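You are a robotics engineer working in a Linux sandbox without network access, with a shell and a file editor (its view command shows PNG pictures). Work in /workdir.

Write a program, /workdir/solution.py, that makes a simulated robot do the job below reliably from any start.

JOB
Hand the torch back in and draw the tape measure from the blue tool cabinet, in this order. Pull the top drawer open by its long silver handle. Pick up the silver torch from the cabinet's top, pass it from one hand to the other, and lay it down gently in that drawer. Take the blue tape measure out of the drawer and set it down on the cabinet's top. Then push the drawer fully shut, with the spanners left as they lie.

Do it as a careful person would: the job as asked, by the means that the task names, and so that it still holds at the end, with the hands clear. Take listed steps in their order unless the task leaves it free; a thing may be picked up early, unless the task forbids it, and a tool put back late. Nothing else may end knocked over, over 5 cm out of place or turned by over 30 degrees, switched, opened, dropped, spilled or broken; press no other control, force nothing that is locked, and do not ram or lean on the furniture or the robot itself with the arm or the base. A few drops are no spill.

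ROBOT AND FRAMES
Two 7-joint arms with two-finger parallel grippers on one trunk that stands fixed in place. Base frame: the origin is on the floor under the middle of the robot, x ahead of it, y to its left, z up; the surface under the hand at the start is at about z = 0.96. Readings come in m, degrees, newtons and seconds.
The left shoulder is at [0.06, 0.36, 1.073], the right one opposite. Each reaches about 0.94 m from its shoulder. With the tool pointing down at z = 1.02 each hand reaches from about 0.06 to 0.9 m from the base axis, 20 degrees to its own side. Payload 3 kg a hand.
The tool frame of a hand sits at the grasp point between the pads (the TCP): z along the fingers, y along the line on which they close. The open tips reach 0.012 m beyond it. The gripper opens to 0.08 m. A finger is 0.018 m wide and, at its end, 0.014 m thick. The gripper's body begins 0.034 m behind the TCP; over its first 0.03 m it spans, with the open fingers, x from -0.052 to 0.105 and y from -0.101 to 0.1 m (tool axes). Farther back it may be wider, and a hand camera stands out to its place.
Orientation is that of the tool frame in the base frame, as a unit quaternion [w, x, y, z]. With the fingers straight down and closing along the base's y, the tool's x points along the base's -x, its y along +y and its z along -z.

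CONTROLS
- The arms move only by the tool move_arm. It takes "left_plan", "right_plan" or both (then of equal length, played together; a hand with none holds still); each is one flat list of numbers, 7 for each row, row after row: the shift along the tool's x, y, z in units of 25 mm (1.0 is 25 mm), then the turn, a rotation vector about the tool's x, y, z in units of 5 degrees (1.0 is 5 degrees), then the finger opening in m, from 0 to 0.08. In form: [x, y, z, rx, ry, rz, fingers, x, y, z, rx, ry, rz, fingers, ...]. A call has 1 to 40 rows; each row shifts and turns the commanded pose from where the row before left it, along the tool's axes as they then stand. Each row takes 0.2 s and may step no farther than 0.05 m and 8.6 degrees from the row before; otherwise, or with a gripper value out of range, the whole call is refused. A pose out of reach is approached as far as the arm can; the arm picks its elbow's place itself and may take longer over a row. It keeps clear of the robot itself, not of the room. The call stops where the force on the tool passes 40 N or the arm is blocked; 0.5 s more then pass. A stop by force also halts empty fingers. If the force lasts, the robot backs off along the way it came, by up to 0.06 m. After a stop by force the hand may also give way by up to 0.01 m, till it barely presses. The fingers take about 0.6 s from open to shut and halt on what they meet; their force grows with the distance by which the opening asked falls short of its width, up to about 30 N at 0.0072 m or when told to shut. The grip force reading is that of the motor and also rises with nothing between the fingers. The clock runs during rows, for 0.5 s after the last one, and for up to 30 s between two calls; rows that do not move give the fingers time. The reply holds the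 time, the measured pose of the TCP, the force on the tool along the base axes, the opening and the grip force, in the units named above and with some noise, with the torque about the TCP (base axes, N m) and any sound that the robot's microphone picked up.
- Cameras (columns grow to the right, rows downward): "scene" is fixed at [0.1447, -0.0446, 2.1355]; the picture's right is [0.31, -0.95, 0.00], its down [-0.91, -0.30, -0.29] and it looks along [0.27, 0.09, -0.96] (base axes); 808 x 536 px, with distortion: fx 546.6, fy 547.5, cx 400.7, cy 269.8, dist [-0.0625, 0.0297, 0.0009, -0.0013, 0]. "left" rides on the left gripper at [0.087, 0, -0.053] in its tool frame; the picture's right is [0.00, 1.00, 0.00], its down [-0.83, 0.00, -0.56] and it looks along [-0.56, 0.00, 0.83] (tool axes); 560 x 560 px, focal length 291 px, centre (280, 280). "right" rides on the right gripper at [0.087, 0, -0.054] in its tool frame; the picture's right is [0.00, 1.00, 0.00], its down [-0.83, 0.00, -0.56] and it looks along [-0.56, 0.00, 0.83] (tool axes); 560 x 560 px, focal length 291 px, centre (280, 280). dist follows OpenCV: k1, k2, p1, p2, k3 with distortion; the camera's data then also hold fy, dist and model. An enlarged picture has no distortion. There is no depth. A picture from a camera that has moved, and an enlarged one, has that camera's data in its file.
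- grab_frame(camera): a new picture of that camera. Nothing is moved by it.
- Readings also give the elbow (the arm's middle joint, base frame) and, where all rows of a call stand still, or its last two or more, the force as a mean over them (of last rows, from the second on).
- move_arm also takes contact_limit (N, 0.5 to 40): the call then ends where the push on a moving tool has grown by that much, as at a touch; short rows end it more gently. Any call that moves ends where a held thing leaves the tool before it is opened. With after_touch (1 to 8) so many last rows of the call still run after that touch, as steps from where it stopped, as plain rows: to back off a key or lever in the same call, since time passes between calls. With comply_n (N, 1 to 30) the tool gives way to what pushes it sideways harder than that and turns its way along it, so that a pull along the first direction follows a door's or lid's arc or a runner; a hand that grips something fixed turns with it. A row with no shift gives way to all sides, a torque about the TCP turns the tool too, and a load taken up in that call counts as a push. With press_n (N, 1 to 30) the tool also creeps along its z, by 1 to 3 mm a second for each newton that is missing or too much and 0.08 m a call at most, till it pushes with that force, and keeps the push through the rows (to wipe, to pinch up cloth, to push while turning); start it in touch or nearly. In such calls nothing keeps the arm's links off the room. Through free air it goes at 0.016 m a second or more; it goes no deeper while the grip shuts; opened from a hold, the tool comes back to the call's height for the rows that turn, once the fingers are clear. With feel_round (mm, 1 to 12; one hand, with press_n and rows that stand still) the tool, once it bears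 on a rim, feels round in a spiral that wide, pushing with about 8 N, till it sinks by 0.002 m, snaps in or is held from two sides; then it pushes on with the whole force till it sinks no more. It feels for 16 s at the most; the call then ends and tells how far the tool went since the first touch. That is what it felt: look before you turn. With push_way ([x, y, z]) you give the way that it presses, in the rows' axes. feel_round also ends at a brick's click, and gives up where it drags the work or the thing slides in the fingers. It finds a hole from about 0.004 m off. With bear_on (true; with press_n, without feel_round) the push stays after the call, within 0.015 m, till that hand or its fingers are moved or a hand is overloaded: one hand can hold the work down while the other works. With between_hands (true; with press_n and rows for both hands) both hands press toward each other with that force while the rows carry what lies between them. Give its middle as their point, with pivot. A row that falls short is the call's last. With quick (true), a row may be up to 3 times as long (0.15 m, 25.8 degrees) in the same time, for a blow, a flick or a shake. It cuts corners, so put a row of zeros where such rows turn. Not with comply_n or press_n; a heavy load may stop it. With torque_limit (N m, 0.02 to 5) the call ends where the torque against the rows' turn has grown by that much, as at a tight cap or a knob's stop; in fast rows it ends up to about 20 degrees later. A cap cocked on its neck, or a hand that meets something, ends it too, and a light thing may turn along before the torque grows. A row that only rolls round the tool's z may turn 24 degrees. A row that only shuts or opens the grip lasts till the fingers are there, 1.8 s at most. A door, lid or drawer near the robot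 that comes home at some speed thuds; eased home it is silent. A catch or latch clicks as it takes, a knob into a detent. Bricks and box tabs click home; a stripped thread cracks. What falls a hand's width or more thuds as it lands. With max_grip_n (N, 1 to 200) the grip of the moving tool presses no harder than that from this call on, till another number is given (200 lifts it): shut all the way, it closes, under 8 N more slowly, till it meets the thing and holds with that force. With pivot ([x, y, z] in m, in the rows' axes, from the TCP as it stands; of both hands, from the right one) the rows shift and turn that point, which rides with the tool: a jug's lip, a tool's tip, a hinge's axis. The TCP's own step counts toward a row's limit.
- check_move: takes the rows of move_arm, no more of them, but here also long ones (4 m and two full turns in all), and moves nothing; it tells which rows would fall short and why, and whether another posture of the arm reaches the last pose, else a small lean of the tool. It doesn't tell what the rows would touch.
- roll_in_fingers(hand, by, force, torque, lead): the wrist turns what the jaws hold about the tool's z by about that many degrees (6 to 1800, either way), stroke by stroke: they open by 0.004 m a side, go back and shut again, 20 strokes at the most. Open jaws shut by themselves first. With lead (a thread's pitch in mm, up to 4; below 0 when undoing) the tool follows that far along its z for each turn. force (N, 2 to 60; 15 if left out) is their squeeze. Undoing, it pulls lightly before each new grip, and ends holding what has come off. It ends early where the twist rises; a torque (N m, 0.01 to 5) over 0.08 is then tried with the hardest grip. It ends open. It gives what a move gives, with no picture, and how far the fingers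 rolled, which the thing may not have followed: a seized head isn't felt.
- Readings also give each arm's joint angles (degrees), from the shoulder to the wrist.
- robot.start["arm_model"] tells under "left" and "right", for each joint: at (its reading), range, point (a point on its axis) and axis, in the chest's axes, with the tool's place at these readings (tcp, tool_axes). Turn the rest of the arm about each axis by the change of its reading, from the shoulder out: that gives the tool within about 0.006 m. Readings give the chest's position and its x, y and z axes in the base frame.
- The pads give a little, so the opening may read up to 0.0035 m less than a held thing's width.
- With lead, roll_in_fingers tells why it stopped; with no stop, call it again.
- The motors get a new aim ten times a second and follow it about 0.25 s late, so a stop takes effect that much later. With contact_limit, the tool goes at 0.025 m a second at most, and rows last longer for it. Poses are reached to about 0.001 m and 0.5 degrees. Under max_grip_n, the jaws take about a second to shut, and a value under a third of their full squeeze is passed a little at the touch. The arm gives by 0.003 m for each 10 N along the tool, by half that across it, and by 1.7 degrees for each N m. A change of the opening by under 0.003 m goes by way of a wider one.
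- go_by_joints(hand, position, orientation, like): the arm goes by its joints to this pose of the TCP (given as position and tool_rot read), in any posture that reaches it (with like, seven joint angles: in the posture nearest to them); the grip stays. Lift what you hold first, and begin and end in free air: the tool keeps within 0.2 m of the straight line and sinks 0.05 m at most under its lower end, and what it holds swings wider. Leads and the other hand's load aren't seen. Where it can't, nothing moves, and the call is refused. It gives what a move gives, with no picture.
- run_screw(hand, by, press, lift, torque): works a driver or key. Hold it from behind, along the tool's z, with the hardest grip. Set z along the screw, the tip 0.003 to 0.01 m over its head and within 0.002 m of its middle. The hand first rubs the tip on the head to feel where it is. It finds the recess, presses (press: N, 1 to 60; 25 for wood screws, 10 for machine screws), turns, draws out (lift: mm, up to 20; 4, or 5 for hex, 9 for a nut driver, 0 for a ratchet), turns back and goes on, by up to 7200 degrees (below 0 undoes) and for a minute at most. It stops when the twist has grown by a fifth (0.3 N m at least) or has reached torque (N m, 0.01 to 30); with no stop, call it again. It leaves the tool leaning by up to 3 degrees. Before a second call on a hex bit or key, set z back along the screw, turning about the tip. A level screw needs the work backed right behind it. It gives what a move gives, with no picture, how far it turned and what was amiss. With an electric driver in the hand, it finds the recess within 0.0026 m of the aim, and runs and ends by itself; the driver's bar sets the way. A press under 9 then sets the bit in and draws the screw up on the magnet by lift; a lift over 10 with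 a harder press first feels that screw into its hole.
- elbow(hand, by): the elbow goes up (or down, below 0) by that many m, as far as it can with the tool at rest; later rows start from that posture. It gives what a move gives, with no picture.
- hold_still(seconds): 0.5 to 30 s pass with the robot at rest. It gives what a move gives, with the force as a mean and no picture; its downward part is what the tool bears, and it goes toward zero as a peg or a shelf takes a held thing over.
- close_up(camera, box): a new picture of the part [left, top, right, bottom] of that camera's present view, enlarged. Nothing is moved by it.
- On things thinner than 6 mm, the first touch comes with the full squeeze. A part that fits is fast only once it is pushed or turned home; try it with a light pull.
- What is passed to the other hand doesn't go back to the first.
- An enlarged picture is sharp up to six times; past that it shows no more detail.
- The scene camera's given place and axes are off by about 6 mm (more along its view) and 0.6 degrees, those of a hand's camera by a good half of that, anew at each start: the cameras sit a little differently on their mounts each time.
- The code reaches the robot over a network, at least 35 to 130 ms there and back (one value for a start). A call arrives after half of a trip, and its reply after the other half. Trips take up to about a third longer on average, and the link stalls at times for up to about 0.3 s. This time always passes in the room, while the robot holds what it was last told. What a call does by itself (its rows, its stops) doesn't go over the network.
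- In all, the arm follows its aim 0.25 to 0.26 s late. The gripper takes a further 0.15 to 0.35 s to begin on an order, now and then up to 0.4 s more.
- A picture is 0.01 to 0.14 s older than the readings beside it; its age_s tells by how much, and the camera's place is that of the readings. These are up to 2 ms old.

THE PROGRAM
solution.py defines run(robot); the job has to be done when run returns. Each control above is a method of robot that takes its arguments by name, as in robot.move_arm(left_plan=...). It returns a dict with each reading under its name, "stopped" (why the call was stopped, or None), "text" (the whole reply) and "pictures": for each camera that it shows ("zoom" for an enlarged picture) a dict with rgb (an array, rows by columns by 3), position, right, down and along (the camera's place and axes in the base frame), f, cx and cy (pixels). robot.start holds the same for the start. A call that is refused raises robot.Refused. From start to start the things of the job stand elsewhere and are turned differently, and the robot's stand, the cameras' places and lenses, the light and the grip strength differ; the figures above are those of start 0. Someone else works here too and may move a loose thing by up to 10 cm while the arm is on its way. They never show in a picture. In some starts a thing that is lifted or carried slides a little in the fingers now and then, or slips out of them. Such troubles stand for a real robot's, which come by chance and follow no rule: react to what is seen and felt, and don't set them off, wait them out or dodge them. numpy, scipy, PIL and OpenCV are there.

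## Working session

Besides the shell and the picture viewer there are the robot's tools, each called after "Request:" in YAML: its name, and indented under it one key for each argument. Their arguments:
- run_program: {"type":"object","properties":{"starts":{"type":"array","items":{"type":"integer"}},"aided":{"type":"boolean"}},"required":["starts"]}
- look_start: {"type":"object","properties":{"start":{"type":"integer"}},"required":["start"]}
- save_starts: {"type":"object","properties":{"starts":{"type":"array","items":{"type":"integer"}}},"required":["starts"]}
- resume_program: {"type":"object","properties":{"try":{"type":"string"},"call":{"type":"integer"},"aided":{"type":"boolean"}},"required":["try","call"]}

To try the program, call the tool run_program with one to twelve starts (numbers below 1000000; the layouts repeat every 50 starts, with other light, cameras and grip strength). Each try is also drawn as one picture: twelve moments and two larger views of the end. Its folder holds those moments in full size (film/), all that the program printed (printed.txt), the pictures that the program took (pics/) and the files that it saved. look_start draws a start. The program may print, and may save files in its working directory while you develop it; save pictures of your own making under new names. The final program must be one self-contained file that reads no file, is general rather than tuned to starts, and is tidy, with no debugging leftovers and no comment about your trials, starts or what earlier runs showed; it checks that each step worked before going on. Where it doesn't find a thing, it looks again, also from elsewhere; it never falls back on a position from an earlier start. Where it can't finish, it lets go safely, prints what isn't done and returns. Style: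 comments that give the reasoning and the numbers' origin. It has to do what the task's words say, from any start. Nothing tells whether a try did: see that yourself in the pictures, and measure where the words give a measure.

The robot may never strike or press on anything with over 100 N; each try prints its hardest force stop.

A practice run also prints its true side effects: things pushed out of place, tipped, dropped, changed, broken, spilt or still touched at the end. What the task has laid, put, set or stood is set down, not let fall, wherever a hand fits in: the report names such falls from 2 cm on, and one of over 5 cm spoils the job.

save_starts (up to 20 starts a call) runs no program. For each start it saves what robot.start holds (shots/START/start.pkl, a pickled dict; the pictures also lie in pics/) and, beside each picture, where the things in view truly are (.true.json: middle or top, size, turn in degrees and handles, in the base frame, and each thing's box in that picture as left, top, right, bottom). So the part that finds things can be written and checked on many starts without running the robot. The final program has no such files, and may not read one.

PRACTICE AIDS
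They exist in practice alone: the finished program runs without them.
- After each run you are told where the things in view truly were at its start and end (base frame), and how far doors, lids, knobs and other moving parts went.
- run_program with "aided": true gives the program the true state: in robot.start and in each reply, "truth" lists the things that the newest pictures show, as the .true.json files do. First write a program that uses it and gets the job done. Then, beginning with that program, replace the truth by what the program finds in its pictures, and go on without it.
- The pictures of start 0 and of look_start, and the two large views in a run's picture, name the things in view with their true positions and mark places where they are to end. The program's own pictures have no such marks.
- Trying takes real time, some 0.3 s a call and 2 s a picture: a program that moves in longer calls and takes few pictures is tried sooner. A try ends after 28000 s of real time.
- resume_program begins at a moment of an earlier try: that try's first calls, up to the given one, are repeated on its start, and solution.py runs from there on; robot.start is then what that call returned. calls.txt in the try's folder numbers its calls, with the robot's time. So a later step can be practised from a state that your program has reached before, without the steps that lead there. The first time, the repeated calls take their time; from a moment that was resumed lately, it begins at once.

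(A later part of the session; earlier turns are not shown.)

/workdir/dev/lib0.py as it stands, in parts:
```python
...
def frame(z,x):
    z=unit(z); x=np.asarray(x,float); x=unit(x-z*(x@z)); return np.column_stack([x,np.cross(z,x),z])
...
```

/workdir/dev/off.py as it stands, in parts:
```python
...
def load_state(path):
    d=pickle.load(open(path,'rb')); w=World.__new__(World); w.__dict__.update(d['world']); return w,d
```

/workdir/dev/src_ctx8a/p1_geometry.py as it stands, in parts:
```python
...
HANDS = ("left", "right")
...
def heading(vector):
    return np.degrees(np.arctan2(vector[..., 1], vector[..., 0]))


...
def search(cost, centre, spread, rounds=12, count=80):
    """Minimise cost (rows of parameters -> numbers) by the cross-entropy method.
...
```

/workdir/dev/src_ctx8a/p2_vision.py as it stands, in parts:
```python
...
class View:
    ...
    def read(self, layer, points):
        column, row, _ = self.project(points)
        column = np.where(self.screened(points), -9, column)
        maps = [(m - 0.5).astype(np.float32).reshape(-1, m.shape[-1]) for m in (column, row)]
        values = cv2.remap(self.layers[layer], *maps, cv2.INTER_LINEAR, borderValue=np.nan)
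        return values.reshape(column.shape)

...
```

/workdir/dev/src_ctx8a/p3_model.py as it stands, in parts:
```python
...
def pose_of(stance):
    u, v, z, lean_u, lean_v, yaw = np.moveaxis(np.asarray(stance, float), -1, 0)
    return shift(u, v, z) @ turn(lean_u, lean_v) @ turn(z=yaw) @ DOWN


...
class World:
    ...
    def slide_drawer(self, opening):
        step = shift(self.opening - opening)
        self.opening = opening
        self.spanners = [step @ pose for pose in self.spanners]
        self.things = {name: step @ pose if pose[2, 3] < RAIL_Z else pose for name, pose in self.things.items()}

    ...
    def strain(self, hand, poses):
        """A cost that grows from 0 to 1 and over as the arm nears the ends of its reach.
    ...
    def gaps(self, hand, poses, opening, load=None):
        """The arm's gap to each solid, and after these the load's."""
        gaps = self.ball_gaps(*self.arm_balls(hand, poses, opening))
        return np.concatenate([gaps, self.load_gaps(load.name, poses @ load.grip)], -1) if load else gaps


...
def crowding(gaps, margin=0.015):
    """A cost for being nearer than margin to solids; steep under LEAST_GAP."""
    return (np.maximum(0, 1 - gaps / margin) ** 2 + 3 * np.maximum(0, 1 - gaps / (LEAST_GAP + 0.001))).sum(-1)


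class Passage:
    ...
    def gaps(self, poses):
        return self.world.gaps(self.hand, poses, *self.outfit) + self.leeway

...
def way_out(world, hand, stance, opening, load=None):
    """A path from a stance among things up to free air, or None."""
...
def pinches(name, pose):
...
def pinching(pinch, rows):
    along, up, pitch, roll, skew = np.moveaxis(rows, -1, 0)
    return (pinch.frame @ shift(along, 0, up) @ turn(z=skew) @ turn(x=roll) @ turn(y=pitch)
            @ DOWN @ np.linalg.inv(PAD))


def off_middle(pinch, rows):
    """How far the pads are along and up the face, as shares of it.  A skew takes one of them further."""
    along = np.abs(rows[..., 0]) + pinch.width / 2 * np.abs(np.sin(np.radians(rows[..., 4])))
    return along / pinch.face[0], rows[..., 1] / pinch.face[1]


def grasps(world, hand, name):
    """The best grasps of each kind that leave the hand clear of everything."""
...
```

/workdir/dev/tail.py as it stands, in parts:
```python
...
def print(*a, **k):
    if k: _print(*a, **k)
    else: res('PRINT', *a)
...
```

```bash
cd /workdir; sed -n 330,590p dev/src/p3_model.py; ls runs/051_start24977; cat dev/off.py
```

```text
    def by_the_front(end, sideways, rise):
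        """Out to the drawer, where nothing tall stands, turning there, and in again."""
        a, b = (stance + [min(0, -0.08 - stance[0]), sideways * (stance[0] > 0), rise, 0, 0, 0]
                for stance in (start, end))
        return np.array([start, a, (a + b) / 2, b, end])

    def bent(path, rows):
        return path + np.pad(rows.reshape(-1, 3, 6), ((0, 0), (1, 1), (0, 0)))

    def usable(path, step, gap):
        # Only what is surely too far is left out here; the robot's own check decides the rest.
        return (world.span(hand, pose_of(dense(path, 0.05, 20))).max() < 0.73
                and passage.least_gap(path, step) >= min(gap, at_ends))

    def winding(end):
        roll = world.roll(hand, pose_of(dense([start, end], 0.05, 10)))
        # A jump in the roll means that the last joint would have to pass its stop.
        return np.abs(np.diff(roll)).max() > 90, abs(end[5] - start[5])

    corners = (0.5, 0.5), (0, 1), (1, 0)
    turned = wrapped(goal[5] - start[5])
    either_way = turned, turned - np.copysign(360, turned)
    ends = [np.r_[goal[:5], start[5] + angle] for angle in either_way if abs(angle) < 340]
    for end in sorted(ends, key=winding):
        paths = [overhead(end, rise, corner) for rise in (None, 0, 0.04) for corner in corners]
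        paths += [by_the_front(end, sideways, rise) for rise in (0, 0.05) for sideways in (0, 0.1, -0.1)]
        paths += [overhead(end, rise, corner) for rise in (0.1, 0.17, 0.25) for corner in corners]
        yield from islice((path for path in paths if usable(path, 0.018, 0.025)), 1)
        # Between tall things, or with the arm stretched or folded, the corners have to be searched for.
        for guess in (paths[np.argmin(passage.cost(np.array(paths), 0.035))], overhead(end, 0.05, corners[0])):
            row, _ = search(lambda rows: passage.cost(bent(guess, rows), 0.035), np.zeros(18),
                            [0.05, 0.05, 0.04, 5, 5, 12] * 3, count=64)
            if usable(bent(guess, row)[0], 0.01, 0.012):
                yield bent(guess, row)[0]


def looking(eye, target, down):
    """The stance that puts the hand's camera at eye, with target just above the fingers in its picture."""
    sight = unit(np.subtract(target, eye))
    right = unit(np.cross(down, sight))
    camera = np.eye(4)
    camera[:3, :3], camera[:3, 3] = np.column_stack([right, np.cross(sight, right), sight]), eye
    in_tool = shift(*CAMERA_AT)
    in_tool[:3, :3] = CAMERA_AXES
    # The fingers begin 14 degrees under the picture's middle.
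    return stance_of(camera @ turn(x=-12) @ np.linalg.inv(in_tool))


# ---------------------------------------------------------------- grasps and places

# The middle of the pads lies this far beyond the TCP.
PAD = shift(z=0.0035)
# Where the torch is held: by the head, or by the barrel well clear of its switch.  They are
# far enough apart for two hands.  Station, width, and the turn that puts the camera outward.
HEAD, BARREL = (0.058, 0.044, 180), (-0.025, 0.030, 0)

# A way to take a thing.  At frame's origin the pads close along its y, from above if nothing
# is changed.  face: how far along x and z they may be shifted before they are off the thing.
# best: the shift along x and z, the pitch, roll and skew to aim for; slack: the departures that each cost 1.
Pinch = namedtuple("Pinch", "frame width face best slack")
# A pinch as a hand can make it.  firm: it is near enough the middle to carry the thing by.
Grasp = namedtuple("Grasp", "cost hand stance opening load firm")


def pinches(name, pose):
    if name == "torch":
        return [Pinch(pose @ shift(station) @ turn(z=camera), width, (0.015, 0.01), 0, (0.005, 0.004, 30, 30, 3))
                for station, width, camera in (HEAD, BARREL)]
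    # The tape measure can be taken across either of its level axes, best by its two broad faces.
    found = []
    for axis in np.flatnonzero(np.abs(pose[2, :3]) < 0.5):
        face, slack = ((0.036, 0.031), 0.02) if axis == 1 else ((0.019, 0.017), 0.012)
        for flip in (-90, 90):
            frame = flat_pose([*pose[:2, 3], heading(pose[:3, axis]) + flip], pose[2, 3])
            # Its two ends are parallel only towards the foot; further up the pads would squeeze it out.
            along, _, up = placed(np.linalg.inv(frame) @ pose, [(0, 0, -0.01 * (axis == 0))])[0]
            found.append(Pinch(frame, 2 * TAPE_HALF[axis], face, (along, up, 0, 0, 0), (0.02, slack, 70, 10, 20)))
    return found


def pinching(pinch, rows):
    along, up, pitch, roll, skew = np.moveaxis(rows, -1, 0)
    return (pinch.frame @ shift(along, 0, up) @ turn(z=skew) @ turn(x=roll) @ turn(y=pitch)
            @ DOWN @ np.linalg.inv(PAD))


def off_middle(pinch, rows):
    """How far the pads are along and up the face, as shares of it.  A skew takes one of them further."""
    along = np.abs(rows[..., 0]) + pinch.width / 2 * np.abs(np.sin(np.radians(rows[..., 4])))
    return along / pinch.face[0], rows[..., 1] / pinch.face[1]


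def grasps(world, hand, name):
    """The best grasps of each kind that leave the hand clear of everything."""
    pose, found = world.things[name], []
    rest = shift(*-pose[:2, 3], -level_of(pose)) @ pose
    for pinch in pinches(name, pose):
        # From above; and near or under the cabinet's top also from the front, with the camera uppermost.
        seeds = [(0, 0, 0, 0, 0)]
        if pose[2, 3] < RAIL_Z and pose[0, 3] > -0.06 and pinch.frame[0, 0] < -0.2:
            seeds += [(0.5 * pinch.face[0], 0.003, 50, 0, 0), (0.8 * pinch.face[0], 0.003, 72, 0, 0)]
        spread = 0.7 * np.minimum(pinch.slack, (0.012, 0.008, 15, 10, 12))
        # Wide jaws forgive more, narrow ones fit in more places.
        for opening, handicap in {min(WIDE, pinch.width + 0.016): 0.3, min(WIDE, pinch.width + 0.036): 0}.items():
            def cost(rows):
                poses, off = pinching(pinch, rows), np.hypot(*off_middle(pinch, rows))
                return (crowding(world.gaps(hand, poses, opening)) + world.strain(hand, poses)
                        + (((rows - pinch.best) / pinch.slack) ** 2).sum(1) + 25 * np.maximum(0, off - 0.9))

            for seed in seeds:
                row, value = search(cost, seed, spread, rounds=18, count=56)
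                tool = pinching(pinch, row)
                # The hand comes in under a force limit, so where there is no other way it may all but graze things.
                if world.gaps(hand, tool, opening).min() >= 0.001 and np.hypot(*off_middle(pinch, row)) < 1:
                    # As the jaws shut they turn the thing square to the pads.
                    load = Load(name, np.linalg.inv(pinching(pinch, row * [1, 1, 1, 0, 0])) @ pose, pinch.width, rest)
                    firm = off_middle(pinch, row)[0] < 0.65 and abs(row[4]) < 20
                    found.append(Grasp(value + handicap + (0 if firm else 2) + (pinch.width > 0.06), hand,
                                       stance_of(tool), opening, load, firm))
    return found


def shunt(world, hand, stance, load):
    """A path that draws the load over the drawer's floor towards the open, or None if it can't gain 0.015."""
    passage = Passage(world, hand, stance, load.width, load)
    middle = (pose_of(stance) @ load.grip)[:3, 3]

    def paths(rows):
        step = shift(middle[0] + rows[:, 0], middle[1] + rows[:, 1]) @ turn(z=rows[:, 2]) @ shift(*-middle[:2])
        end = stance_of(step @ pose_of(stance), stance[5])
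        return np.stack([0 * end + stance, 0 * end + stance + 0.002 * UP, end + 0.002 * UP, end], 1)

    def cost(rows):
        # From above it can be taken once it is 0.08 clear of the top and of the drawer's sides.
        u, v = (middle[:2] + rows[:, :2]).T
        to_go = np.abs(u + 0.08) + np.maximum(0, np.abs(v) - DRAWER_HALF + 0.08)
        return passage.cost(paths(rows), 0.008) + to_go / 0.04

    row, _ = search(cost, [-0.03, 0, 0], [0.025, 0.02, 8], count=48)
    path = paths(row[None])[0]
    return path if np.hypot(*row[:2]) > 0.015 and passage.least_gap(path, 0.006) >= 0.002 else None


def release_opening(load):
    return min(WIDE, load.width + 0.02)


def places(world, hand, load, resting, seeds, spread, wish):
    """(stance, pose of the thing) for setting the load down, the best first.

    resting turns rows of parameters into poses of the thing; wish is a cost for those poses.
    """
    def gaps(things):
        return np.minimum(world.resting_gaps(load.name, things),
                          world.gaps(hand, things @ np.linalg.inv(load.grip), release_opening(load)))

    def cost(rows):
        things = resting(rows)
        return crowding(gaps(things), 0.025) + world.strain(hand, things @ np.linalg.inv(load.grip)) + wish(things)

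    seeds = np.array(seeds, float)
    fits = sorted((search(cost, seed, spread, count=48) for seed in seeds[np.argsort(cost(seeds))[:8]]),
                  key=lambda fit: fit[1])
    things = resting(np.array([row for row, _ in fits]))
    return [(stance_of(thing @ np.linalg.inv(load.grip)), thing)
            for thing, gap in zip(things, gaps(things).min(1)) if gap >= LEAST_GAP]


def torch_places(world, hand, load):
    """In the open part of the drawer, out of the way to the tape measure, and lengthwise so that it won't roll."""
    tape = world.things.get("tape")

    def resting(rows):
        return lying_torch(rows[:, :3], FLOOR_Z) @ turn(x=rows[:, 3])

    def wish(things):
        under_top = things[:, 0, 3] + 0.0835 * np.abs(things[:, 0, 0]) + 0.03
        cost = 2 * things[:, 1, 0] ** 2 + np.maximum(0, under_top) / 0.03
        if tape is not None:
            apart = things[:, :2, 3] - tape[:2, 3]
            cost += 2 * np.exp(-(apart[:, 1] / 0.12) ** 2) + 2 * np.exp(-(apart ** 2).sum(1) / 0.15 ** 2)
        return cost

    seeds = lattice(np.linspace(0.09 - world.opening, 0, 4), np.arange(-0.24, 0.25, 0.04), [0, 180], [0])
    return places(world, hand, load, resting, seeds, [0.015, 0.015, 5, 6], wish)


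def top_places(world, hand, load, tool):
    """Near the middle of the top, and turned little from how the hand at this pose holds it."""
    def resting(rows):
        # Only the torch lies the same when it is rolled.
        return flat_pose(rows[:, :3], MAT_Z) @ load.rest @ turn(x=rows[:, 3] * (load.name == "torch"))

    def wish(things):
        turned = wrapped(heading((things @ np.linalg.inv(load.rest))[:, :3, 0]) - now) / 180
        return (((things[:, :2, 3] - (0.4 * DEPTH, 0)) / (0.1, 0.15)) ** 2).sum(1) + turned ** 2

    now = spot_under(load, tool)[2]
    seeds = lattice(np.linspace(0.07, DEPTH - 0.07, 4), np.linspace(-0.22, 0.22, 12), now + np.arange(0, 360, 45), [0])
    return places(world, hand, load, resting, seeds, [0.015, 0.015, 12, 15], wish)


def free_part(load):
    """The part of a held torch that the other hand can take."""
    held_at = np.linalg.inv(load.grip)[0, 3]
    apart = HEAD[0] - BARREL[0]
    if held_at > 0.02:
        return (min(BARREL[0], held_at - apart), *BARREL[1:])
    return (np.clip(held_at + apart, HEAD[0], 0.072), *HEAD[1:])


def taking_over(torch, part, roll, pitch):
    """The pose of a hand that takes this part of a torch, rolled round it from its upper side."""
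    station, _, camera = part
    return torch @ shift(station) @ turn(x=roll) @ turn(z=camera) @ turn(y=pitch) @ DOWN @ np.linalg.inv(PAD)


def torch_held_by(part, pitch=0):
    return Load("torch", np.linalg.inv(taking_over(np.eye(4), part, 0, pitch)), part[1], lying_torch([0, 0, 0], 0))


def meetings(world, giver, load, part):
    """(giver's stance, taker's roll, taker's pitch) for passing the torch, the best first.

    Each hand leans in from its own side, about a quarter turn from the other.  They meet
    low over the mat, where a torch that slips has not far to fall.
    """
    taker = OTHER[giver]
    balls = hand_balls(giver, WIDE), hand_balls(taker, WIDE)

    def poses(rows):
        torch = shift(*rows[:, :3].T) @ turn(z=rows[:, 3]) @ turn(y=rows[:, 4]) @ turn(x=rows[:, 5])
        return torch @ np.linalg.inv(load.grip), taking_over(torch, part, rows[:, 6], rows[:, 7])

    def cost(rows):
        giving, taking = poses(rows)
        a, b = (placed(pose, each[:, :3]).astype(np.float32) for pose, each in zip((giving, taking), balls))
        apart = np.linalg.norm(a[:, :, None] - b[:, None], axis=-1) - balls[0][:, 3:] - balls[1][:, 3]
        total = crowding(apart.min((1, 2))[:, None], 0.02) + crowding(world.gaps(giver, giving, WIDE, load), 0.03)
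        for hand, pose in ((giver, giving), (taker, taking)):
            away = pose @ shift(z=-0.09)
            total += world.strain(hand, pose) + world.strain(hand, away) + crowding(world.gaps(hand, away, WIDE), 0.03)
        total += crowding(world.gaps(taker, taking, WIDE), 0.03)
        past_middle = np.maximum(0, np.abs(rows[:, :2] - (DEPTH / 2, 0)) - (0.08, 0.15)) / 0.06
        return (total + (past_middle ** 2).sum(1) + (rows[:, 2] - MAT_Z) / 0.05 + (rows[:, 4] / 20) ** 2
                + ((np.abs(rows[:, 6]) - 85) / 15) ** 2 + (rows[:, 7] / 15) ** 2)

    towards = heading(np.array([DEPTH / 2, 0, 0]) - (world.shoulders["left"] + world.shoulders["right"]) / 2)
    fits = []
    for ahead in (1, -1):
        for swing in (-25, 0, 25):
            lean = 45 * MIRROR[giver] * ahead
            seed = [0.17, 0.08, MAT_Z + 0.1, towards + swing + 90 * (1 - ahead), 0, -lean, 2 * lean, 0]
            fits.append(search(cost, seed, [0.04, 0.05, 0.01, 8, 4, 6, 4, 4], rounds=10, count=40))
    return [(stance_of(poses(row[None])[0][0]), row[6], row[7]) for row, _ in sorted(fits, key=lambda fit: fit[1])]


calls.txt
film
film.png
log.txt
pics
printed.txt
res.txt
solution.py
state_draw_tape.pkl
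state_hand_in_torch.pkl
state_look_in_drawer.pkl
v01.pkl
v02.pkl
v03.pkl
v04.pkl
v05.pkl
v06.pkl
v07.pkl
v08.pkl
v09.pkl
v10.pkl
import sys,time,pickle,glob,os; sys.path.insert(0,'/workdir/dev')
exec(''.join(open(f).read() for f in sorted(glob.glob('/workdir/dev/src/p*.py'))))
np.set_printoptions(precision=3,suppress=True,linewidth=200)
def loadv(f,frame=None):
    d=pickle.load(open(f,'rb')); v=View(d['picture'],d['frame'] if frame is None else frame,d['mount']); v.screens=d['screens']
    m=np.unpackbits(d['blank'])[:v.layers['light'].size].reshape(v.layers['light'].shape)>0
    for l in v.layers.values(): l[m]=np.nan
    v.d=d; return v
def tr(v,name):
    return [t for t in (v.d['truth'] or []) if t['name']==name]
def true_frame(v):
    t=tr(v,'tool cabinet top')[0]; return np.linalg.inv(flat_pose([*t['top'][:2],t['yaw']+90],0)@shift(-0.23))
def draw(v,P,col=(255,0,0),im=None,k=1,r=1):
    if im is None:
        im=v.lens['rgb'].copy(); im[np.isnan(v.layers['light'])]//=2
        if k!=1: im=cv2.resize(im,None,fx=k,fy=k,interpolation=cv2.INTER_CUBIC)
    c,rw,_=v.project(np.asarray(P).reshape(-1,3))
    for a,b in zip(c,rw): cv2.circle(im,(int(a*k),int(b*k)),r,col,-1)
    return im
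def show(ims,cols,g=0.8,size=None):
    if size: ims=[cv2.resize(i,(size,size),interpolation=cv2.INTER_AREA) for i in ims]
    ims=list(ims)
    while len(ims)%cols: ims.append(ims[0]*0)
    im=np.vstack([np.hstack(ims[k:k+cols]) for k in range(0,len(ims),cols)]); cv2.imwrite('/workdir/dev/sheet.png',(255*(im[...,::-1]/255)**g).astype('uint8'))
def load_state(path):
    d=pickle.load(open(path,'rb')); w=World.__new__(World); w.__dict__.update(d['world']); return w,d
```

```bash
cd /workdir; tail -40 runs/051_start24977/log.txt | cut -c1-170; cat > /tmp/a.py <<'E'
exec(open('/workdir/dev/off.py').read())
w,d=load_state('/workdir/runs/051_start24977/state_draw_tape.pkl')
print(w.opening,w.shoulders,{k:(p[:3,3],heading(p[:3,0])) for k,p in w.things.items()})
print([ (p[:3,3],heading(p[:3,0])) for p in w.spanners])
for rep in range(3):
  for hand in HANDS:
    t=time.time()
    g=grasps(w,hand,'tape')
    print(hand,len(g),round(time.time()-t,1),[(round(x.cost,1),x.firm,x.stance.round(3).tolist(),round(w.gaps(hand,pose_of(x.stance),x.opening).min(),4)) for x in g])
E
OMP_NUM_THREADS=1 python3 /tmp/a.py; grep -l "lat 0.1" runs/*/res.txt | xargs grep -h "depth 0.0[89]" | head -20; grep -H "depth 0.0[89]" runs/*/res.txt | cut -c1-120
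```

```text
#84 t165 R n38 [-0.125 -0.083  0.881] [ -2.  -5. -17.] w0.0283 F [-0.2, 0.8, -1.7] q [ 69  -6 -22 160 -19  24  81] T4   
     inhand [-1.1 -2.6  0.4] yaw 3.3 tilt 87 M [0.0, 0.05, 0.01] pics []
#85 t166 R n10 [-0.125 -0.082  0.876] [ -2.  -5. -17.] w0.0283 F [0.3, 0.3, -1.2] q [ 69  -6 -22 160 -19  23  80] T3 stopped in row 5 (right hand): the force on the tool 
     inhand [-0.4 -3.1  0.4] yaw 3.3 tilt 87 M [0.02, 0.07, -0.03] pics []
#86 t168 R n3 [-0.125 -0.082  0.876] [ -2.  -5. -17.] w0.0503 F [-0.1, 0.3, 0.3] q [ 69  -6 -22 160 -19  23  80]    
>> leave ['right'] wall 169
#87 t172 R n21 [-0.133 -0.081  1.058] [ -2.  -6. -17.] w0.0503 F [0.1, -1.0, -0.2] q [ 68 -32 -16 151 -16  58  79]    
>> look_again ['right', 'torch'] wall 170
  view v10 right zoom ['release', 'g', 'look_again']
<< now [ -0.099  -0.085   0.871 -16.039] true [ -0.099  -0.085   0.872 -11.306  72.   ]
  state draw_tape call 88
>> draw_tape [] wall 171
#90 t178 R n12 [-0.089 -0.42   1.223] [ -1.  -2. -15.] w0.0801 F [0.0, 1.0, 0.3] q [ 51 -65 -32 136 -31 102  43]    
#91 t179 R elbow [-0.089 -0.42   1.223] [ -1.  -2. -15.] w0.0801 F [0.2, -0.1, 0.7] q [  2 -49  -8 138  -6  89  12]    
#92 t181 R n6 [-0.068 -0.578  1.298] [ -0.  -0. -14.] w0.0801 F [0.6, 0.6, -0.4] q [  0 -34 -22 114 -12  96  -6]    
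#93 t184 R go_by [-0.339 -0.123  1.261] [ -0. -90.  90.] w0.0801 F [0.4, -0.6, -0.4] q [ 91 -53  32 156 -61 103  16]    
#95 t186 R n6 [-0.341 -0.122  1.067] [ -0. -90.  90.] w0.0598 F [0.2, -0.7, -0.1] q [ 85 -31  46 166 -49  97  49]    
#96 t189 R n11 [-0.34  -0.123  0.916] [ -0. -90.  90.] w0.0598 F [0.3, 0.6, -0.5] q [ 74  18  49 158 -60 107  89]    
#97 t191 R n1 [-0.312 -0.124  0.915] [ -0. -90.  90.] w0.0598 F [-1.1, -0.1, -0.2] q [ 71  15  47 161 -64 104  88] T8   
#98 t192 R n3 [-0.312 -0.124  0.916] [ -0. -90.  90.] w0.0237 F [0.7, -2.3, 7.7] q [ 71  15  47 161 -64 104  87]    
#99 t193 R n1 [-0.312 -0.124  0.916] [ -0. -90.  90.] w0.0237 F [0.2, -0.2, 5.8] q [ 71  15  47 161 -64 104  87]    
#100 t194 R n1 [-0.312 -0.124  0.916] [ -0. -90.  90.] w0.0237 F [1.2, -0.3, 6.0] q [ 71  15  47 161 -64 104  87]    
#101 t195 R n4 [-0.32  -0.124  0.916] [ -0. -90.  90.] w0.0237 F [3.2, -3.7, 1.0] q [ 72  16  48 160 -63 105  88] T10   
#102 t197 R n3 [-0.32  -0.124  0.916] [ -0. -90.  90.] w0.0599 F [0.1, 0.2, -0.2] q [ 72  16  48 160 -63 105  88]    
#103 t198 R n4 [-0.349 -0.122  0.917] [  0. -90.  90.] w0.0599 F [-0.3, 0.8, -0.3] q [ 75  18  50 158 -59 107  88]    
#104 t200 R n7 [-0.35  -0.124  1.016] [  0. -90.  90.] w0.0599 F [-0.3, 0.4, 0.0] q [ 78 -19  54 165 -48  96  60]    
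#105 t203 R n8 [-0.351 -0.124  1.261] [  0. -90.  90.] w0.0599 F [0.9, -0.2, -0.2] q [ 90 -53  34 155 -59 103  16]    
#106 t204 R n1 [-0.35  -0.123  1.261] [  0. -90.  90.] w0.0799 F [0.5, 0.1, -0.6] q [ 90 -53  34 155 -59 103  16]    
#107 t208 R go_by [-0.066 -0.579  1.3  ] [  0.   0. -14.] w0.0799 F [-0.3, 0.0, -0.7] q [-26 -29  -6 114  -3  96 -17]    
>> reach_for ['tape', ('right',)] wall 185
>> reach_for ['tape', ('right',)] wall 187
>> reach_for ['tape', ('right',)] wall 188
>> reach_for ['tape', ('right',)] wall 189
>> reach_for ['tape', ('right',)] wall 189
>> reach_for ['tape', ('right',)] wall 190
>> reach_for ['tape', ('right',)] wall 191
>> reach_for ['tape', ('right',)] wall 192
RES PRINT Stopped: no hand could get hold of the tape where it lies.  Not done: set the tape measure on the top; shut the drawer.
RES END
RES cab [ 0.7   1.7  -0.31] elbow-wall 0.34 wall 193
0.2772987096575306 {'left': array([-0.377,  0.354,  1.073]), 'right': array([-0.381, -0.366,  1.073])} {'oil can': (array([ 0.192, -0.211,  0.96 ]), np.float64(100.79994461094769)), 'jug': (array([ 0.354, -0.227,  0.96 ]), np.float64(0.0)), 'tape': (array([0.094, 0.106, 0.885]), np.float64(-4.289434940140725)), 'torch': (array([-0.099, -0.085,  0.871]), np.float64(-16.03917126739774))}
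[(array([-0.061, -0.167,  0.856]), np.float64(-1.2846781336185573)), (array([-0.063,  0.169,  0.856]), np.float64(-4.933462403623659)), (array([-0.053,  0.001,  0.856]), np.float64(-1.676382760605917))]
left 0 0.7 []
right 0 0.7 []
left 0 0.7 []
right 0 0.8 []
left 0 0.7 []
right 0 0.7 []
open 0.278 tape true depth 0.092 lat 0.102 yaw -7 err [3. 3.] spanners 3
open 0.278 tape true depth 0.092 lat 0.102 yaw -7 err [3. 3.] spanners 3
open 0.276 tape true depth 0.092 lat 0.102 yaw -7 err [3. 5.] spanners 3
open 0.278 tape true depth 0.090 lat 0.101 yaw -7 err [3. 2.] spanners 3
open 0.279 tape true depth 0.092 lat 0.103 yaw -7 err [-0.  3.] spanners 3
open 0.277 tape true depth 0.094 lat 0.102 yaw -7 err [-1.  3.] spanners 3
open 0.277 tape true depth 0.092 lat 0.102 yaw -7 err [3. 2.] spanners 3
open 0.277 tape true depth 0.093 lat 0.103 yaw -7 err [1. 3.] spanners 3
runs/029_start27/res.txt:open 0.278 tape true depth 0.092 lat 0.102 yaw -7 err [3. 3.] spanners 3
runs/031_start27/res.txt:open 0.278 tape true depth 0.092 lat 0.102 yaw -7 err [3. 3.] spanners 3
runs/033_start127/res.txt:open 0.276 tape true depth 0.092 lat 0.102 yaw -7 err [3. 5.] spanners 3
runs/033_start77/res.txt:open 0.278 tape true depth 0.090 lat 0.101 yaw -7 err [3. 2.] spanners 3
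runs/039_start227/res.txt:open 0.279 tape true depth 0.092 lat 0.103 yaw -7 err [-0.  3.] spanners 3
runs/040_start277/res.txt:open 0.277 tape true depth 0.094 lat 0.102 yaw -7 err [-1.  3.] spanners 3
runs/047_start51677/res.txt:open 0.277 tape true depth 0.092 lat 0.102 yaw -7 err [3. 2.] spanners 3
runs/051_start24977/res.txt:open 0.277 tape true depth 0.093 lat 0.103 yaw -7 err [1. 3.] spanners 3
```

View /workdir/runs/051_start24977/film.png

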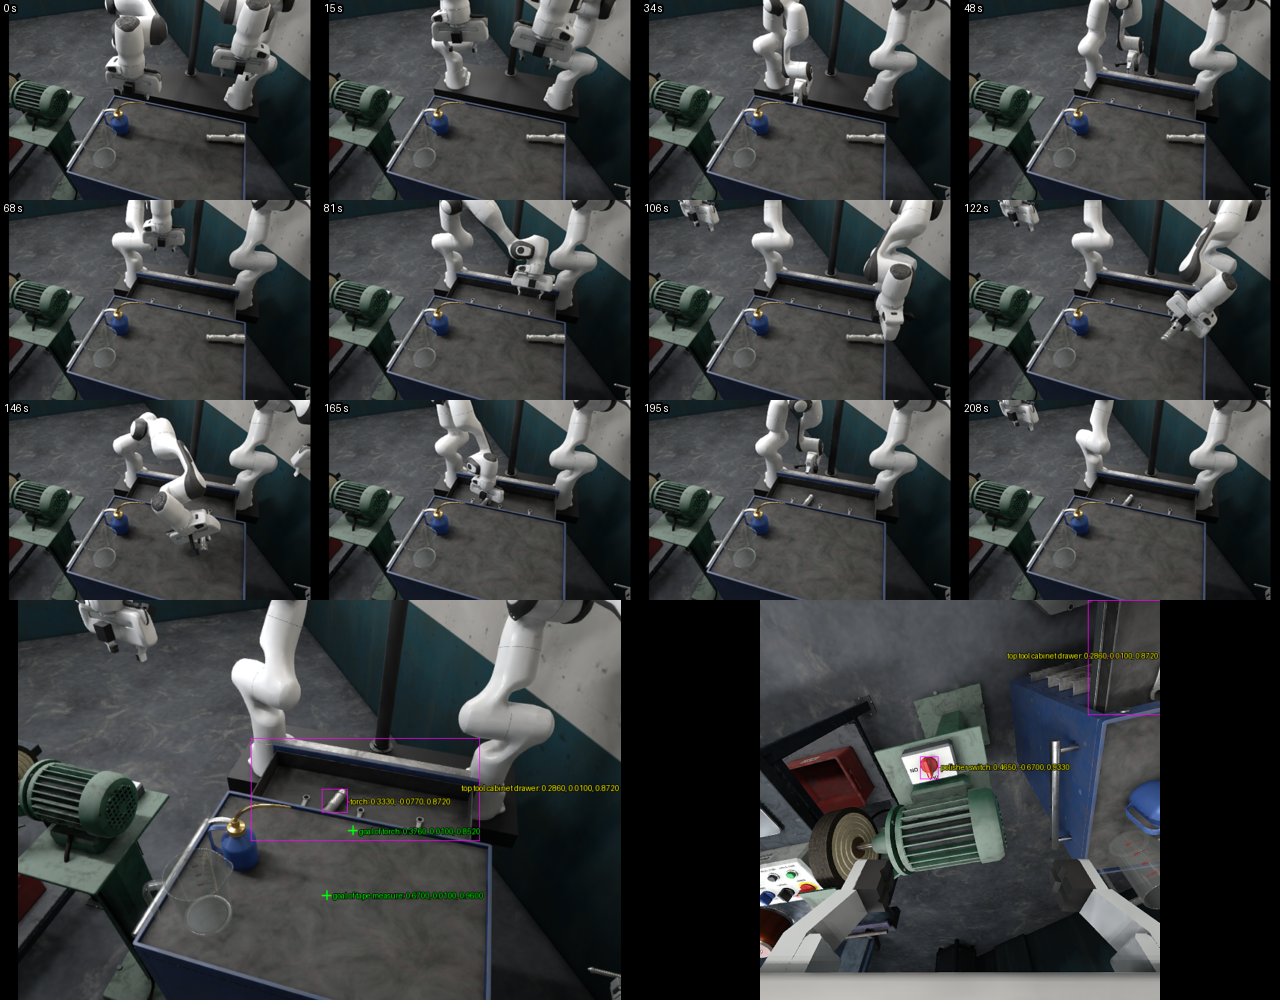

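```bash
cd /workdir; sed -n 1,60p dev/src/p1_geometry.py; cat > /tmp/a.py <<'E'
exec(open('/workdir/dev/off.py').read())
for op in (0.2853,0.287,0.289,0.291):
  w,d=load_state('/workdir/runs/051_start24977/state_draw_tape.pkl')
  w.slide_drawer(op)
  for hand in HANDS:
    r=[]
    for rep in range(3):
      g=grasps(w,hand,'tape')
      r+=[(round(x.cost,1),x.stance.round(3).tolist(),round(float(w.gaps(hand,pose_of(x.stance),x.opening).min()),4),way_out(w,hand,x.stance,x.opening) is not None) for x in g[:1]]
    print(op,hand,r)
E
OMP_NUM_THREADS=1 python3 /tmp/a.py
```

```text
"""Put the torch into the tool cabinet's top drawer and take the tape measure out.

The cabinet and the things on and in it are found by fitting their known shapes to
the pictures.  Grasps and paths are then searched against a model of the hands and
of all that was found, checked for reach, and carried out with the last stretch
under a force limit.

All places are in the cabinet's frame: the origin lies on the floor under the middle
of its front face, u runs into it, v to the left and z up.  Lengths are in metres and
angles in degrees.  A pose is a 4 x 4 matrix; most functions also take a stack of them.
"""
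import copy
from collections import namedtuple
from itertools import islice

import cv2
import numpy as np
from scipy.spatial.transform import Rotation

HANDS = ("left", "right")
OTHER = {"left": "right", "right": "left"}
RANDOM = np.random.default_rng(0)

# The cabinet's make, as measured on it by triangulation and touch.
DEPTH, HALF_WIDTH = 0.46, 0.34      # the top, over its rim
MAT_Z, RIM_Z, RIM_WIDTH = 0.96, 0.968, 0.01
RAIL_Z = 0.93                       # underside of the rail above the top drawer
FLOOR_Z, WALL_Z, PANEL_Z = 0.852, 0.912, 0.928      # drawer: floor, walls, front panel
DRAWER_FRONT, DRAWER_BACK, DRAWER_HALF = 0.02, 0.422, 0.30      # its inside when shut
HANDLE_U, HANDLE_Z, HANDLE_HALF, HANDLE_THICK = -0.032, 0.916, 0.288, 0.024
TOP_AREA = (0.02, DEPTH - 0.02, 0.02 - HALF_WIDTH, HALF_WIDTH - 0.02)      # where a thing's middle can lie
TRAVEL = 0.375                      # of the drawer's runners

# The torch: x runs along it from its middle to its head.  Radii at these stations.
TORCH_STATIONS = (-0.0835, 0.023, 0.042, 0.0835)
TORCH_RADII = (0.015, 0.015, 0.022, 0.022)
# The tape measure: x points to its hook, y along the reel's axis and z up when it stands
# on its foot.  Half of its length, thickness and height, and its outline in x and z.
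TAPE_HALF = np.array([0.036, 0.018, 0.033])
TAPE_OUTLINE = [(-0.032, -0.033), (0.032, -0.033), (0.035, -0.03), (0.035, -0.005), (0.029, 0.016), (0.022, 0.026),
                (0.012, 0.031), (0.002, 0.032), (-0.01, 0.03), (-0.022, 0.023), (-0.031, 0.011), (-0.035, -0.005),
                (-0.035, -0.03)]
SPANNER_HALF = np.array([0.087, 0.015, 0.0045])


# ---------------------------------------------------------------- geometry

def unit(v):
    return v / (np.linalg.norm(v, axis=-1, keepdims=True) + 1e-12)


def triples(x, y, z):
    return np.stack(np.broadcast_arrays(x, y, z), -1).astype(float)


def shift(x=0.0, y=0.0, z=0.0):
    step = triples(x, y, z)
    pose = np.tile(np.eye(4), step.shape[:-1] + (1, 1))
    pose[..., :3, 3] = step
    return pose
0.2853 left [(np.float64(11.1), [0.052, 0.108, 0.892, -4.955, -75.648, 177.978], 0.0012, True), (np.float64(11.0), [0.052, 0.108, 0.892, -5.276, -75.929, 177.862], 0.0014, True), (np.float64(11.0), [0.052, 0.108, 0.892, -4.745, -75.869, 178.073], 0.0013, True)]
0.2853 right []
0.287 left [(np.float64(10.2), [0.051, 0.108, 0.893, -2.683, -75.914, 179.055], 0.0022, True), (np.float64(10.2), [0.051, 0.108, 0.893, -4.566, -75.757, 178.388], 0.0023, True), (np.float64(10.2), [0.051, 0.108, 0.893, -3.957, -75.566, 178.597], 0.0021, True)]
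0.287 right [(np.float64(12.8), [0.049, 0.108, 0.89, 3.81, -71.741, -178.941], 0.0015, True), (np.float64(12.8), [0.049, 0.108, 0.891, 4.104, -72.045, -178.836], 0.0011, True)]
0.289 left [(np.float64(9.2), [0.049, 0.108, 0.893, -2.502, -75.223, 179.279], 0.0029, True), (np.float64(9.3), [0.049, 0.108, 0.893, -1.507, -74.361, 179.567], 0.0024, True), (np.float64(9.2), [0.049, 0.108, 0.894, -1.925, -75.614, 179.445], 0.0027, True)]
0.289 right [(np.float64(11.4), [0.047, 0.108, 0.889, -1.203, -70.023, 179.657], 0.0021, True), (np.float64(11.4), [0.046, 0.108, 0.888, -1.848, -69.584, 179.499], 0.0028, True), (np.float64(11.3), [0.047, 0.108, 0.89, -0.614, -70.431, 179.833], 0.0014, True)]
0.291 left [(np.float64(8.1), [0.047, 0.108, 0.893, -1.762, -74.73, 179.602], 0.0032, True), (np.float64(8.3), [0.046, 0.108, 0.891, -2.255, -72.215, 179.433], 0.0033, True), (np.float64(8.3), [0.046, 0.108, 0.89, -3.045, -72.017, 179.211], 0.0033, True)]
0.291 right [(np.float64(9.5), [0.047, 0.108, 0.889, 1.791, -70.628, -179.513], 0.0025, True), (np.float64(9.5), [0.047, 0.108, 0.889, 2.534, -70.907, -179.349], 0.0024, True), (np.float64(9.5), [0.047, 0.108, 0.889, 1.96, -70.684, -179.486], 0.0024, True)]
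```

```bash
cd /workdir; for r in 047_start51677 040_start277 039_start227; do echo == $r; grep -n -A22 "reach_for \['tape" runs/$r/log.txt | grep -E "^[0-9]+-#|inhand|now" | cut -c1-150 | head -16; done
```

```text
== 047_start51677
139-#114 t237 R n12 [-0.05  -0.358  1.221] [  0. -23.  50.] w0.0718 F [0.2, 0.7, -0.8] q [  0 -57   2 150   1  64 -49]    
140-#115 t240 R n12 [-0.032 -0.117  1.136] [  1. -48. 118.] w0.0718 F [0.0, 0.0, -0.6] q [  9 -45  31 160 -18  21 -63]    
141-#116 t243 R n12 [-0.018  0.104  1.058] [   2.  -71. -179.] w0.0718 F [-0.6, -0.3, 0.2] q [-36 -50  88 133 -48  16 -66]    
142-#117 t245 R elbow [-0.018  0.103  1.058] [   2.  -71. -179.] w0.0718 F [0.5, 0.2, 0.0] q [-48 -12 110 129 -87  48 -49]    
146-<< now [ 0.084  0.104  0.885 -5.57 ] true [ 0.092  0.102  0.886 -6.874  1.   ]
147-#120 t252 R n30 [-0.017  0.105  0.912] [   2.  -71. -180.] w0.0718 F [-0.2, 0.5, 0.2] q [-62 -38 123 126 -86  35 -29] T6   
150-<< now [ 0.084  0.104  0.885 -5.57 ] true [ 0.092  0.102  0.886 -6.874  1.   ]
151-#122 t255 R n9 [0.02  0.106 0.898] [   2.  -71. -179.] w0.0718 F [-0.2, 0.1, -0.1] q [-68 -42 124 122 -88  31 -27] T6   
154-<< now [ 0.084  0.104  0.885 -5.57 ] true [ 0.092  0.102  0.886 -6.874  1.   ]
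155-#124 t257 R n7 [0.048 0.107 0.889] [   2.  -71. -180.] w0.0718 F [0.1, -0.2, -0.2] q [-73 -46 125 118 -90  28 -26] T6   
156-#125 t259 R n3 [0.048 0.107 0.888] [   2.  -71. -179.] w0.0333 F [0.4, 0.3, 0.1] q [-72 -46 125 118 -90  28 -26]    
157-#126 t260 R n3 [0.048 0.107 0.888] [   2.  -71. -179.] w0.0333 F [-0.3, -0.8, -0.2] q [-72 -46 125 118 -90  28 -26]    
158-#127 t265 R n16 [-0.004  0.094  0.889] [   2.  -71. -179.] w0.0332 F [0.0, -0.4, -0.8] q [-65 -41 124 125 -89  33 -24] T8   
159-#128 t267 R n3 [-0.004  0.094  0.889] [   2.  -71. -179.] w0.0533 F [0.7, 0.6, 1.1] q [-65 -41 124 125 -89  33 -24]    
166-#132 t276 R n4 [-0.047  0.095  1.058] [  1. -62. 180.] w0.0721 F [0.5, -0.4, -0.8] q [-49   0 115 131 -82  54 -56]    
170-<< now [0.032 0.095 0.885 1.4  ] true [ 0.03   0.092  0.886 -6.874  1.   ]
== 040_start277
129-#109 t244 R n12 [-0.05  -0.356  1.222] [ -1. -23.  49.] w0.0720 F [-0.5, -0.6, 0.4] q [  0 -57   2 150   1  64 -48]    
130-#110 t248 R n12 [-0.033 -0.113  1.136] [ -1. -48. 117.] w0.0720 F [-0.4, -0.7, 0.0] q [  9 -45  32 159 -19  24 -61]    
131-#111 t250 R n12 [-0.018  0.11   1.057] [ -1. -70. 180.] w0.0720 F [0.2, 0.7, -0.7] q [-37 -45  91 130 -51  23 -66]    
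132-#112 t252 R elbow [-0.017  0.109  1.057] [ -1. -70. 180.] w0.0720 F [1.8, 0.1, 0.2] q [-50 -15 112 127 -82  49 -53]    
136-<< now [ 0.082  0.105  0.885 -6.13 ] true [ 0.083  0.102  0.886 -7.064  1.   ]
137-#115 t259 R n29 [-0.017  0.111  0.913] [ -1. -70. 180.] w0.0720 F [0.2, -0.7, 0.8] q [-62 -38 124 125 -80  36 -35] T6   
140-<< now [ 0.082  0.105  0.885 -6.13 ] true [ 0.083  0.102  0.886 -7.064  1.   ]
141-#117 t262 R n8 [0.021 0.109 0.9  ] [ -1. -70. 180.] w0.0720 F [-0.2, 0.1, 1.4] q [-67 -43 124 121 -82  31 -34] T6   
144-<< now [ 0.082  0.105  0.885 -6.13 ] true [ 0.083  0.102  0.886 -7.064  1.   ]
145-#119 t264 R n7 [0.05  0.109 0.89 ] [ -1. -70. 180.] w0.0720 F [0.3, 0.2, -0.3] q [-72 -46 125 117 -83  29 -32] T6   
146-#120 t266 R n3 [0.05  0.109 0.89 ] [ -1. -70. 180.] w0.0319 F [0.0, -0.3, -0.4] q [-72 -46 125 117 -83  29 -32]    
147-#121 t267 R n3 [0.05  0.109 0.89 ] [ -1. -70. 180.] w0.0319 F [-0.5, 0.0, 0.5] q [-72 -46 125 117 -83  29 -32]    
148-#122 t272 R n17 [-0.007  0.092  0.89 ] [ -1. -70. 180.] w0.0319 F [0.6, -0.6, 0.1] q [-64 -41 123 126 -83  33 -30] T8   
149-     inhand [1.3 1.4 0.1] yaw -3.3 tilt 1 M [0.02, 0.06, 0.02] pics []
150-#123 t274 R n3 [-0.007  0.092  0.89 ] [ -1. -70. 180.] w0.0524 F [0.0, 0.2, -0.6] q [-64 -41 123 126 -83  33 -30]    
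157-#127 t282 R n4 [-0.047  0.092  1.057] [  -1.  -58. -180.] w0.0719 F [-0.1, 0.1, 0.0] q [-36   2 102 131 -78  54 -61]    
== 039_start227
128-#108 t216 R n12 [-0.051 -0.354  1.221] [ -1. -23.  49.] w0.0522 F [0.6, 0.1, 0.1] q [ -2 -56   4 149   2  64 -49]    
129-#109 t219 R n12 [-0.035 -0.112  1.136] [ -1. -47. 117.] w0.0522 F [0.0, -0.1, 0.4] q [  8 -45  34 159 -17  24 -63]    
130-#110 t222 R n12 [-0.021  0.113  1.054] [ -2. -70. 179.] w0.0522 F [-0.6, -0.5, 0.2] q [-36 -48  91 130 -46  22 -70]    
131-#111 t224 R elbow [-0.02   0.113  1.055] [ -2. -70. 179.] w0.0522 F [0.0, -0.2, 0.0] q [-80  -8 145 126 -87  57 -52]    
135-<< now [ 0.084  0.106  0.885 -6.358] true [ 0.084  0.103  0.886 -7.323  1.   ]
136-#114 t231 R n29 [-0.019  0.113  0.914] [ -2. -70. 179.] w0.0522 F [-0.1, 0.9, 0.1] q [-76 -29 139 124 -87  46 -35] T6   
139-<< now [ 0.084  0.106  0.885 -6.358] true [ 0.084  0.103  0.886 -7.323  1.   ]
140-#116 t233 R n9 [0.018 0.111 0.899] [ -2. -70. 179.] w0.0522 F [0.1, 0.4, 0.2] q [-80 -34 139 121 -89  42 -33] T6   
143-<< now [ 0.084  0.106  0.885 -6.358] true [ 0.084  0.103  0.886 -7.323  1.   ]
144-#118 t235 R n7 [0.047 0.11  0.89 ] [ -2. -70. 179.] w0.0522 F [0.3, -0.5, 0.1] q [-84 -37 139 117 -91  39 -32] T6   
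145-#119 t237 R n3 [0.047 0.111 0.89 ] [ -2. -70. 179.] w0.0321 F [-0.4, 0.6, 0.5] q [-84 -37 139 117 -91  39 -32]    
146-#120 t238 R n3 [0.047 0.111 0.89 ] [ -2. -70. 179.] w0.0322 F [0.8, 0.6, 0.3] q [-84 -37 139 117 -91  39 -32]    
147-#121 t243 R n18 [-0.013  0.095  0.89 ] [ -2. -70. 179.] w0.0323 F [-0.3, -0.9, 6.6] q [-77 -32 139 126 -90  45 -30] T8   
148-     inhand [-0.   2.5  1.2] yaw -5.1 tilt 1 M [0.08, 0.01, -0.04] pics []
149-#122 t245 R n3 [-0.013  0.095  0.89 ] [ -2. -70. 179.] w0.0519 F [0.1, -0.6, 0.1] q [-77 -32 139 126 -90  45 -30]    
156-#126 t253 R n6 [-0.047  0.096  1.058] [  -1.  -52. -180.] w0.0722 F [-0.4, 0.0, -0.4] q [-63   1 128 130 -71  50 -68]    
```

```bash
cd /workdir; cat > /tmp/a.py <<'E'
exec(open('/workdir/dev/off.py').read())
hand='right'
for op in (0.281,0.283,0.2853,0.287):
  w,d=load_state('/workdir/runs/051_start24977/state_draw_tape.pkl')
  w.slide_drawer(op)
  pose=w.things['tape']
  for pinch in pinches('tape',pose):
    if pinch.frame[0,0]<-0.2 and pinch.width<0.05:
      for steep in (0,5):
        opening=0.052
        def cost(rows):
            poses, off = pinching(pinch, rows), np.hypot(*off_middle(pinch, rows))
            g=w.gaps(hand, poses, opening)
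            return (crowding(g) + w.strain(hand, poses)+steep*np.maximum(0,1-g.min(-1)/0.0015)
                        + (((rows - pinch.best) / pinch.slack) ** 2).sum(1) + 25 * np.maximum(0, off - 0.9))
        spread = 0.7 * np.minimum(pinch.slack, (0.012, 0.008, 15, 10, 12))
        for seed in [(0.5 * pinch.face[0], 0.003, 50, 0, 0), (0.8 * pinch.face[0], 0.003, 72, 0, 0)]:
            row, value = search(cost, seed, spread, rounds=18, count=56)
            g=w.gaps(hand,pinching(pinch,row),opening)
            print(op,steep,row,round(value,1),'off',np.hypot(*off_middle(pinch,row)).round(2),np.argsort(g)[:3],np.sort(g)[:3]*1000)
E
OMP_NUM_THREADS=1 python3 /tmp/a.py
```

```text
0.281 0 [ 0.032  0.001 69.072  0.848  1.167] 16.0 off 0.9 [0 3 1] [-2.002 -1.624  4.107]
0.281 0 [ 0.037  0.006 73.303 -2.464  8.337] 15.6 off 1.11 [ 0  3 20] [0.471 3.947 4.015]
0.281 5 [ 0.037  0.005 73.438 -2.766  9.436] 16.2 off 1.13 [0 1 3] [1.843 2.78  3.909]
0.281 5 [ 0.04   0.004 71.319 -1.49   6.168] 15.7 off 1.16 [ 0  3 20] [1.912 3.994 4.004]
0.283 0 [ 0.031  0.007 71.233  1.592  0.648] 14.5 off 0.9 [ 0  3 20] [-4.056  2.146  4.061]
0.283 0 [ 0.031  0.008 71.855  1.401  1.131] 14.4 off 0.9 [ 0  3 20] [-4.756  2.924  4.014]
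0.283 5 [ 0.04   0.002 69.888  0.076  4.194] 14.3 off 1.14 [ 0 20  3] [2.954 4.009 4.013]
0.283 5 [ 0.036  0.003 70.68   0.884  2.863] 16.2 off 1.04 [ 0 20  3] [1.491 1.907 2.102]
0.2853 0 [ 0.033  0.006 72.237 -1.459  6.246] 12.2 off 0.99 [ 0 20  3] [-0.197  3.997  4.002]
0.2853 0 [ 0.035  0.004 70.967 -0.482  4.896] 12.2 off 1.03 [ 0 20  3] [1.13  4.    4.007]
0.2853 5 [ 0.036  0.003 70.914 -1.163  5.7  ] 12.0 off 1.05 [0 3 1] [2.222 3.995 4.   ]
0.2853 5 [ 0.036  0.003 70.588 -0.834  5.305] 12.1 off 1.06 [ 0 20  3] [2.487 4.    4.005]
0.287 0 [ 0.034  0.004 70.822 -0.291  4.652] 10.7 off 0.98 [ 0  3 20] [1.212 3.997 3.998]
0.287 0 [ 0.033  0.005 70.482  1.484  2.373] 10.9 off 0.96 [ 0  3 20] [0.161 3.996 4.   ]
0.287 5 [ 0.037  0.001 69.164  1.287  2.675] 11.0 off 1.05 [ 0  3 20] [3.484 3.986 4.001]
0.287 5 [ 0.035  0.002 70.255 -0.417  4.793] 10.7 off 1.02 [ 0 20  3] [2.684 3.997 4.001]
```

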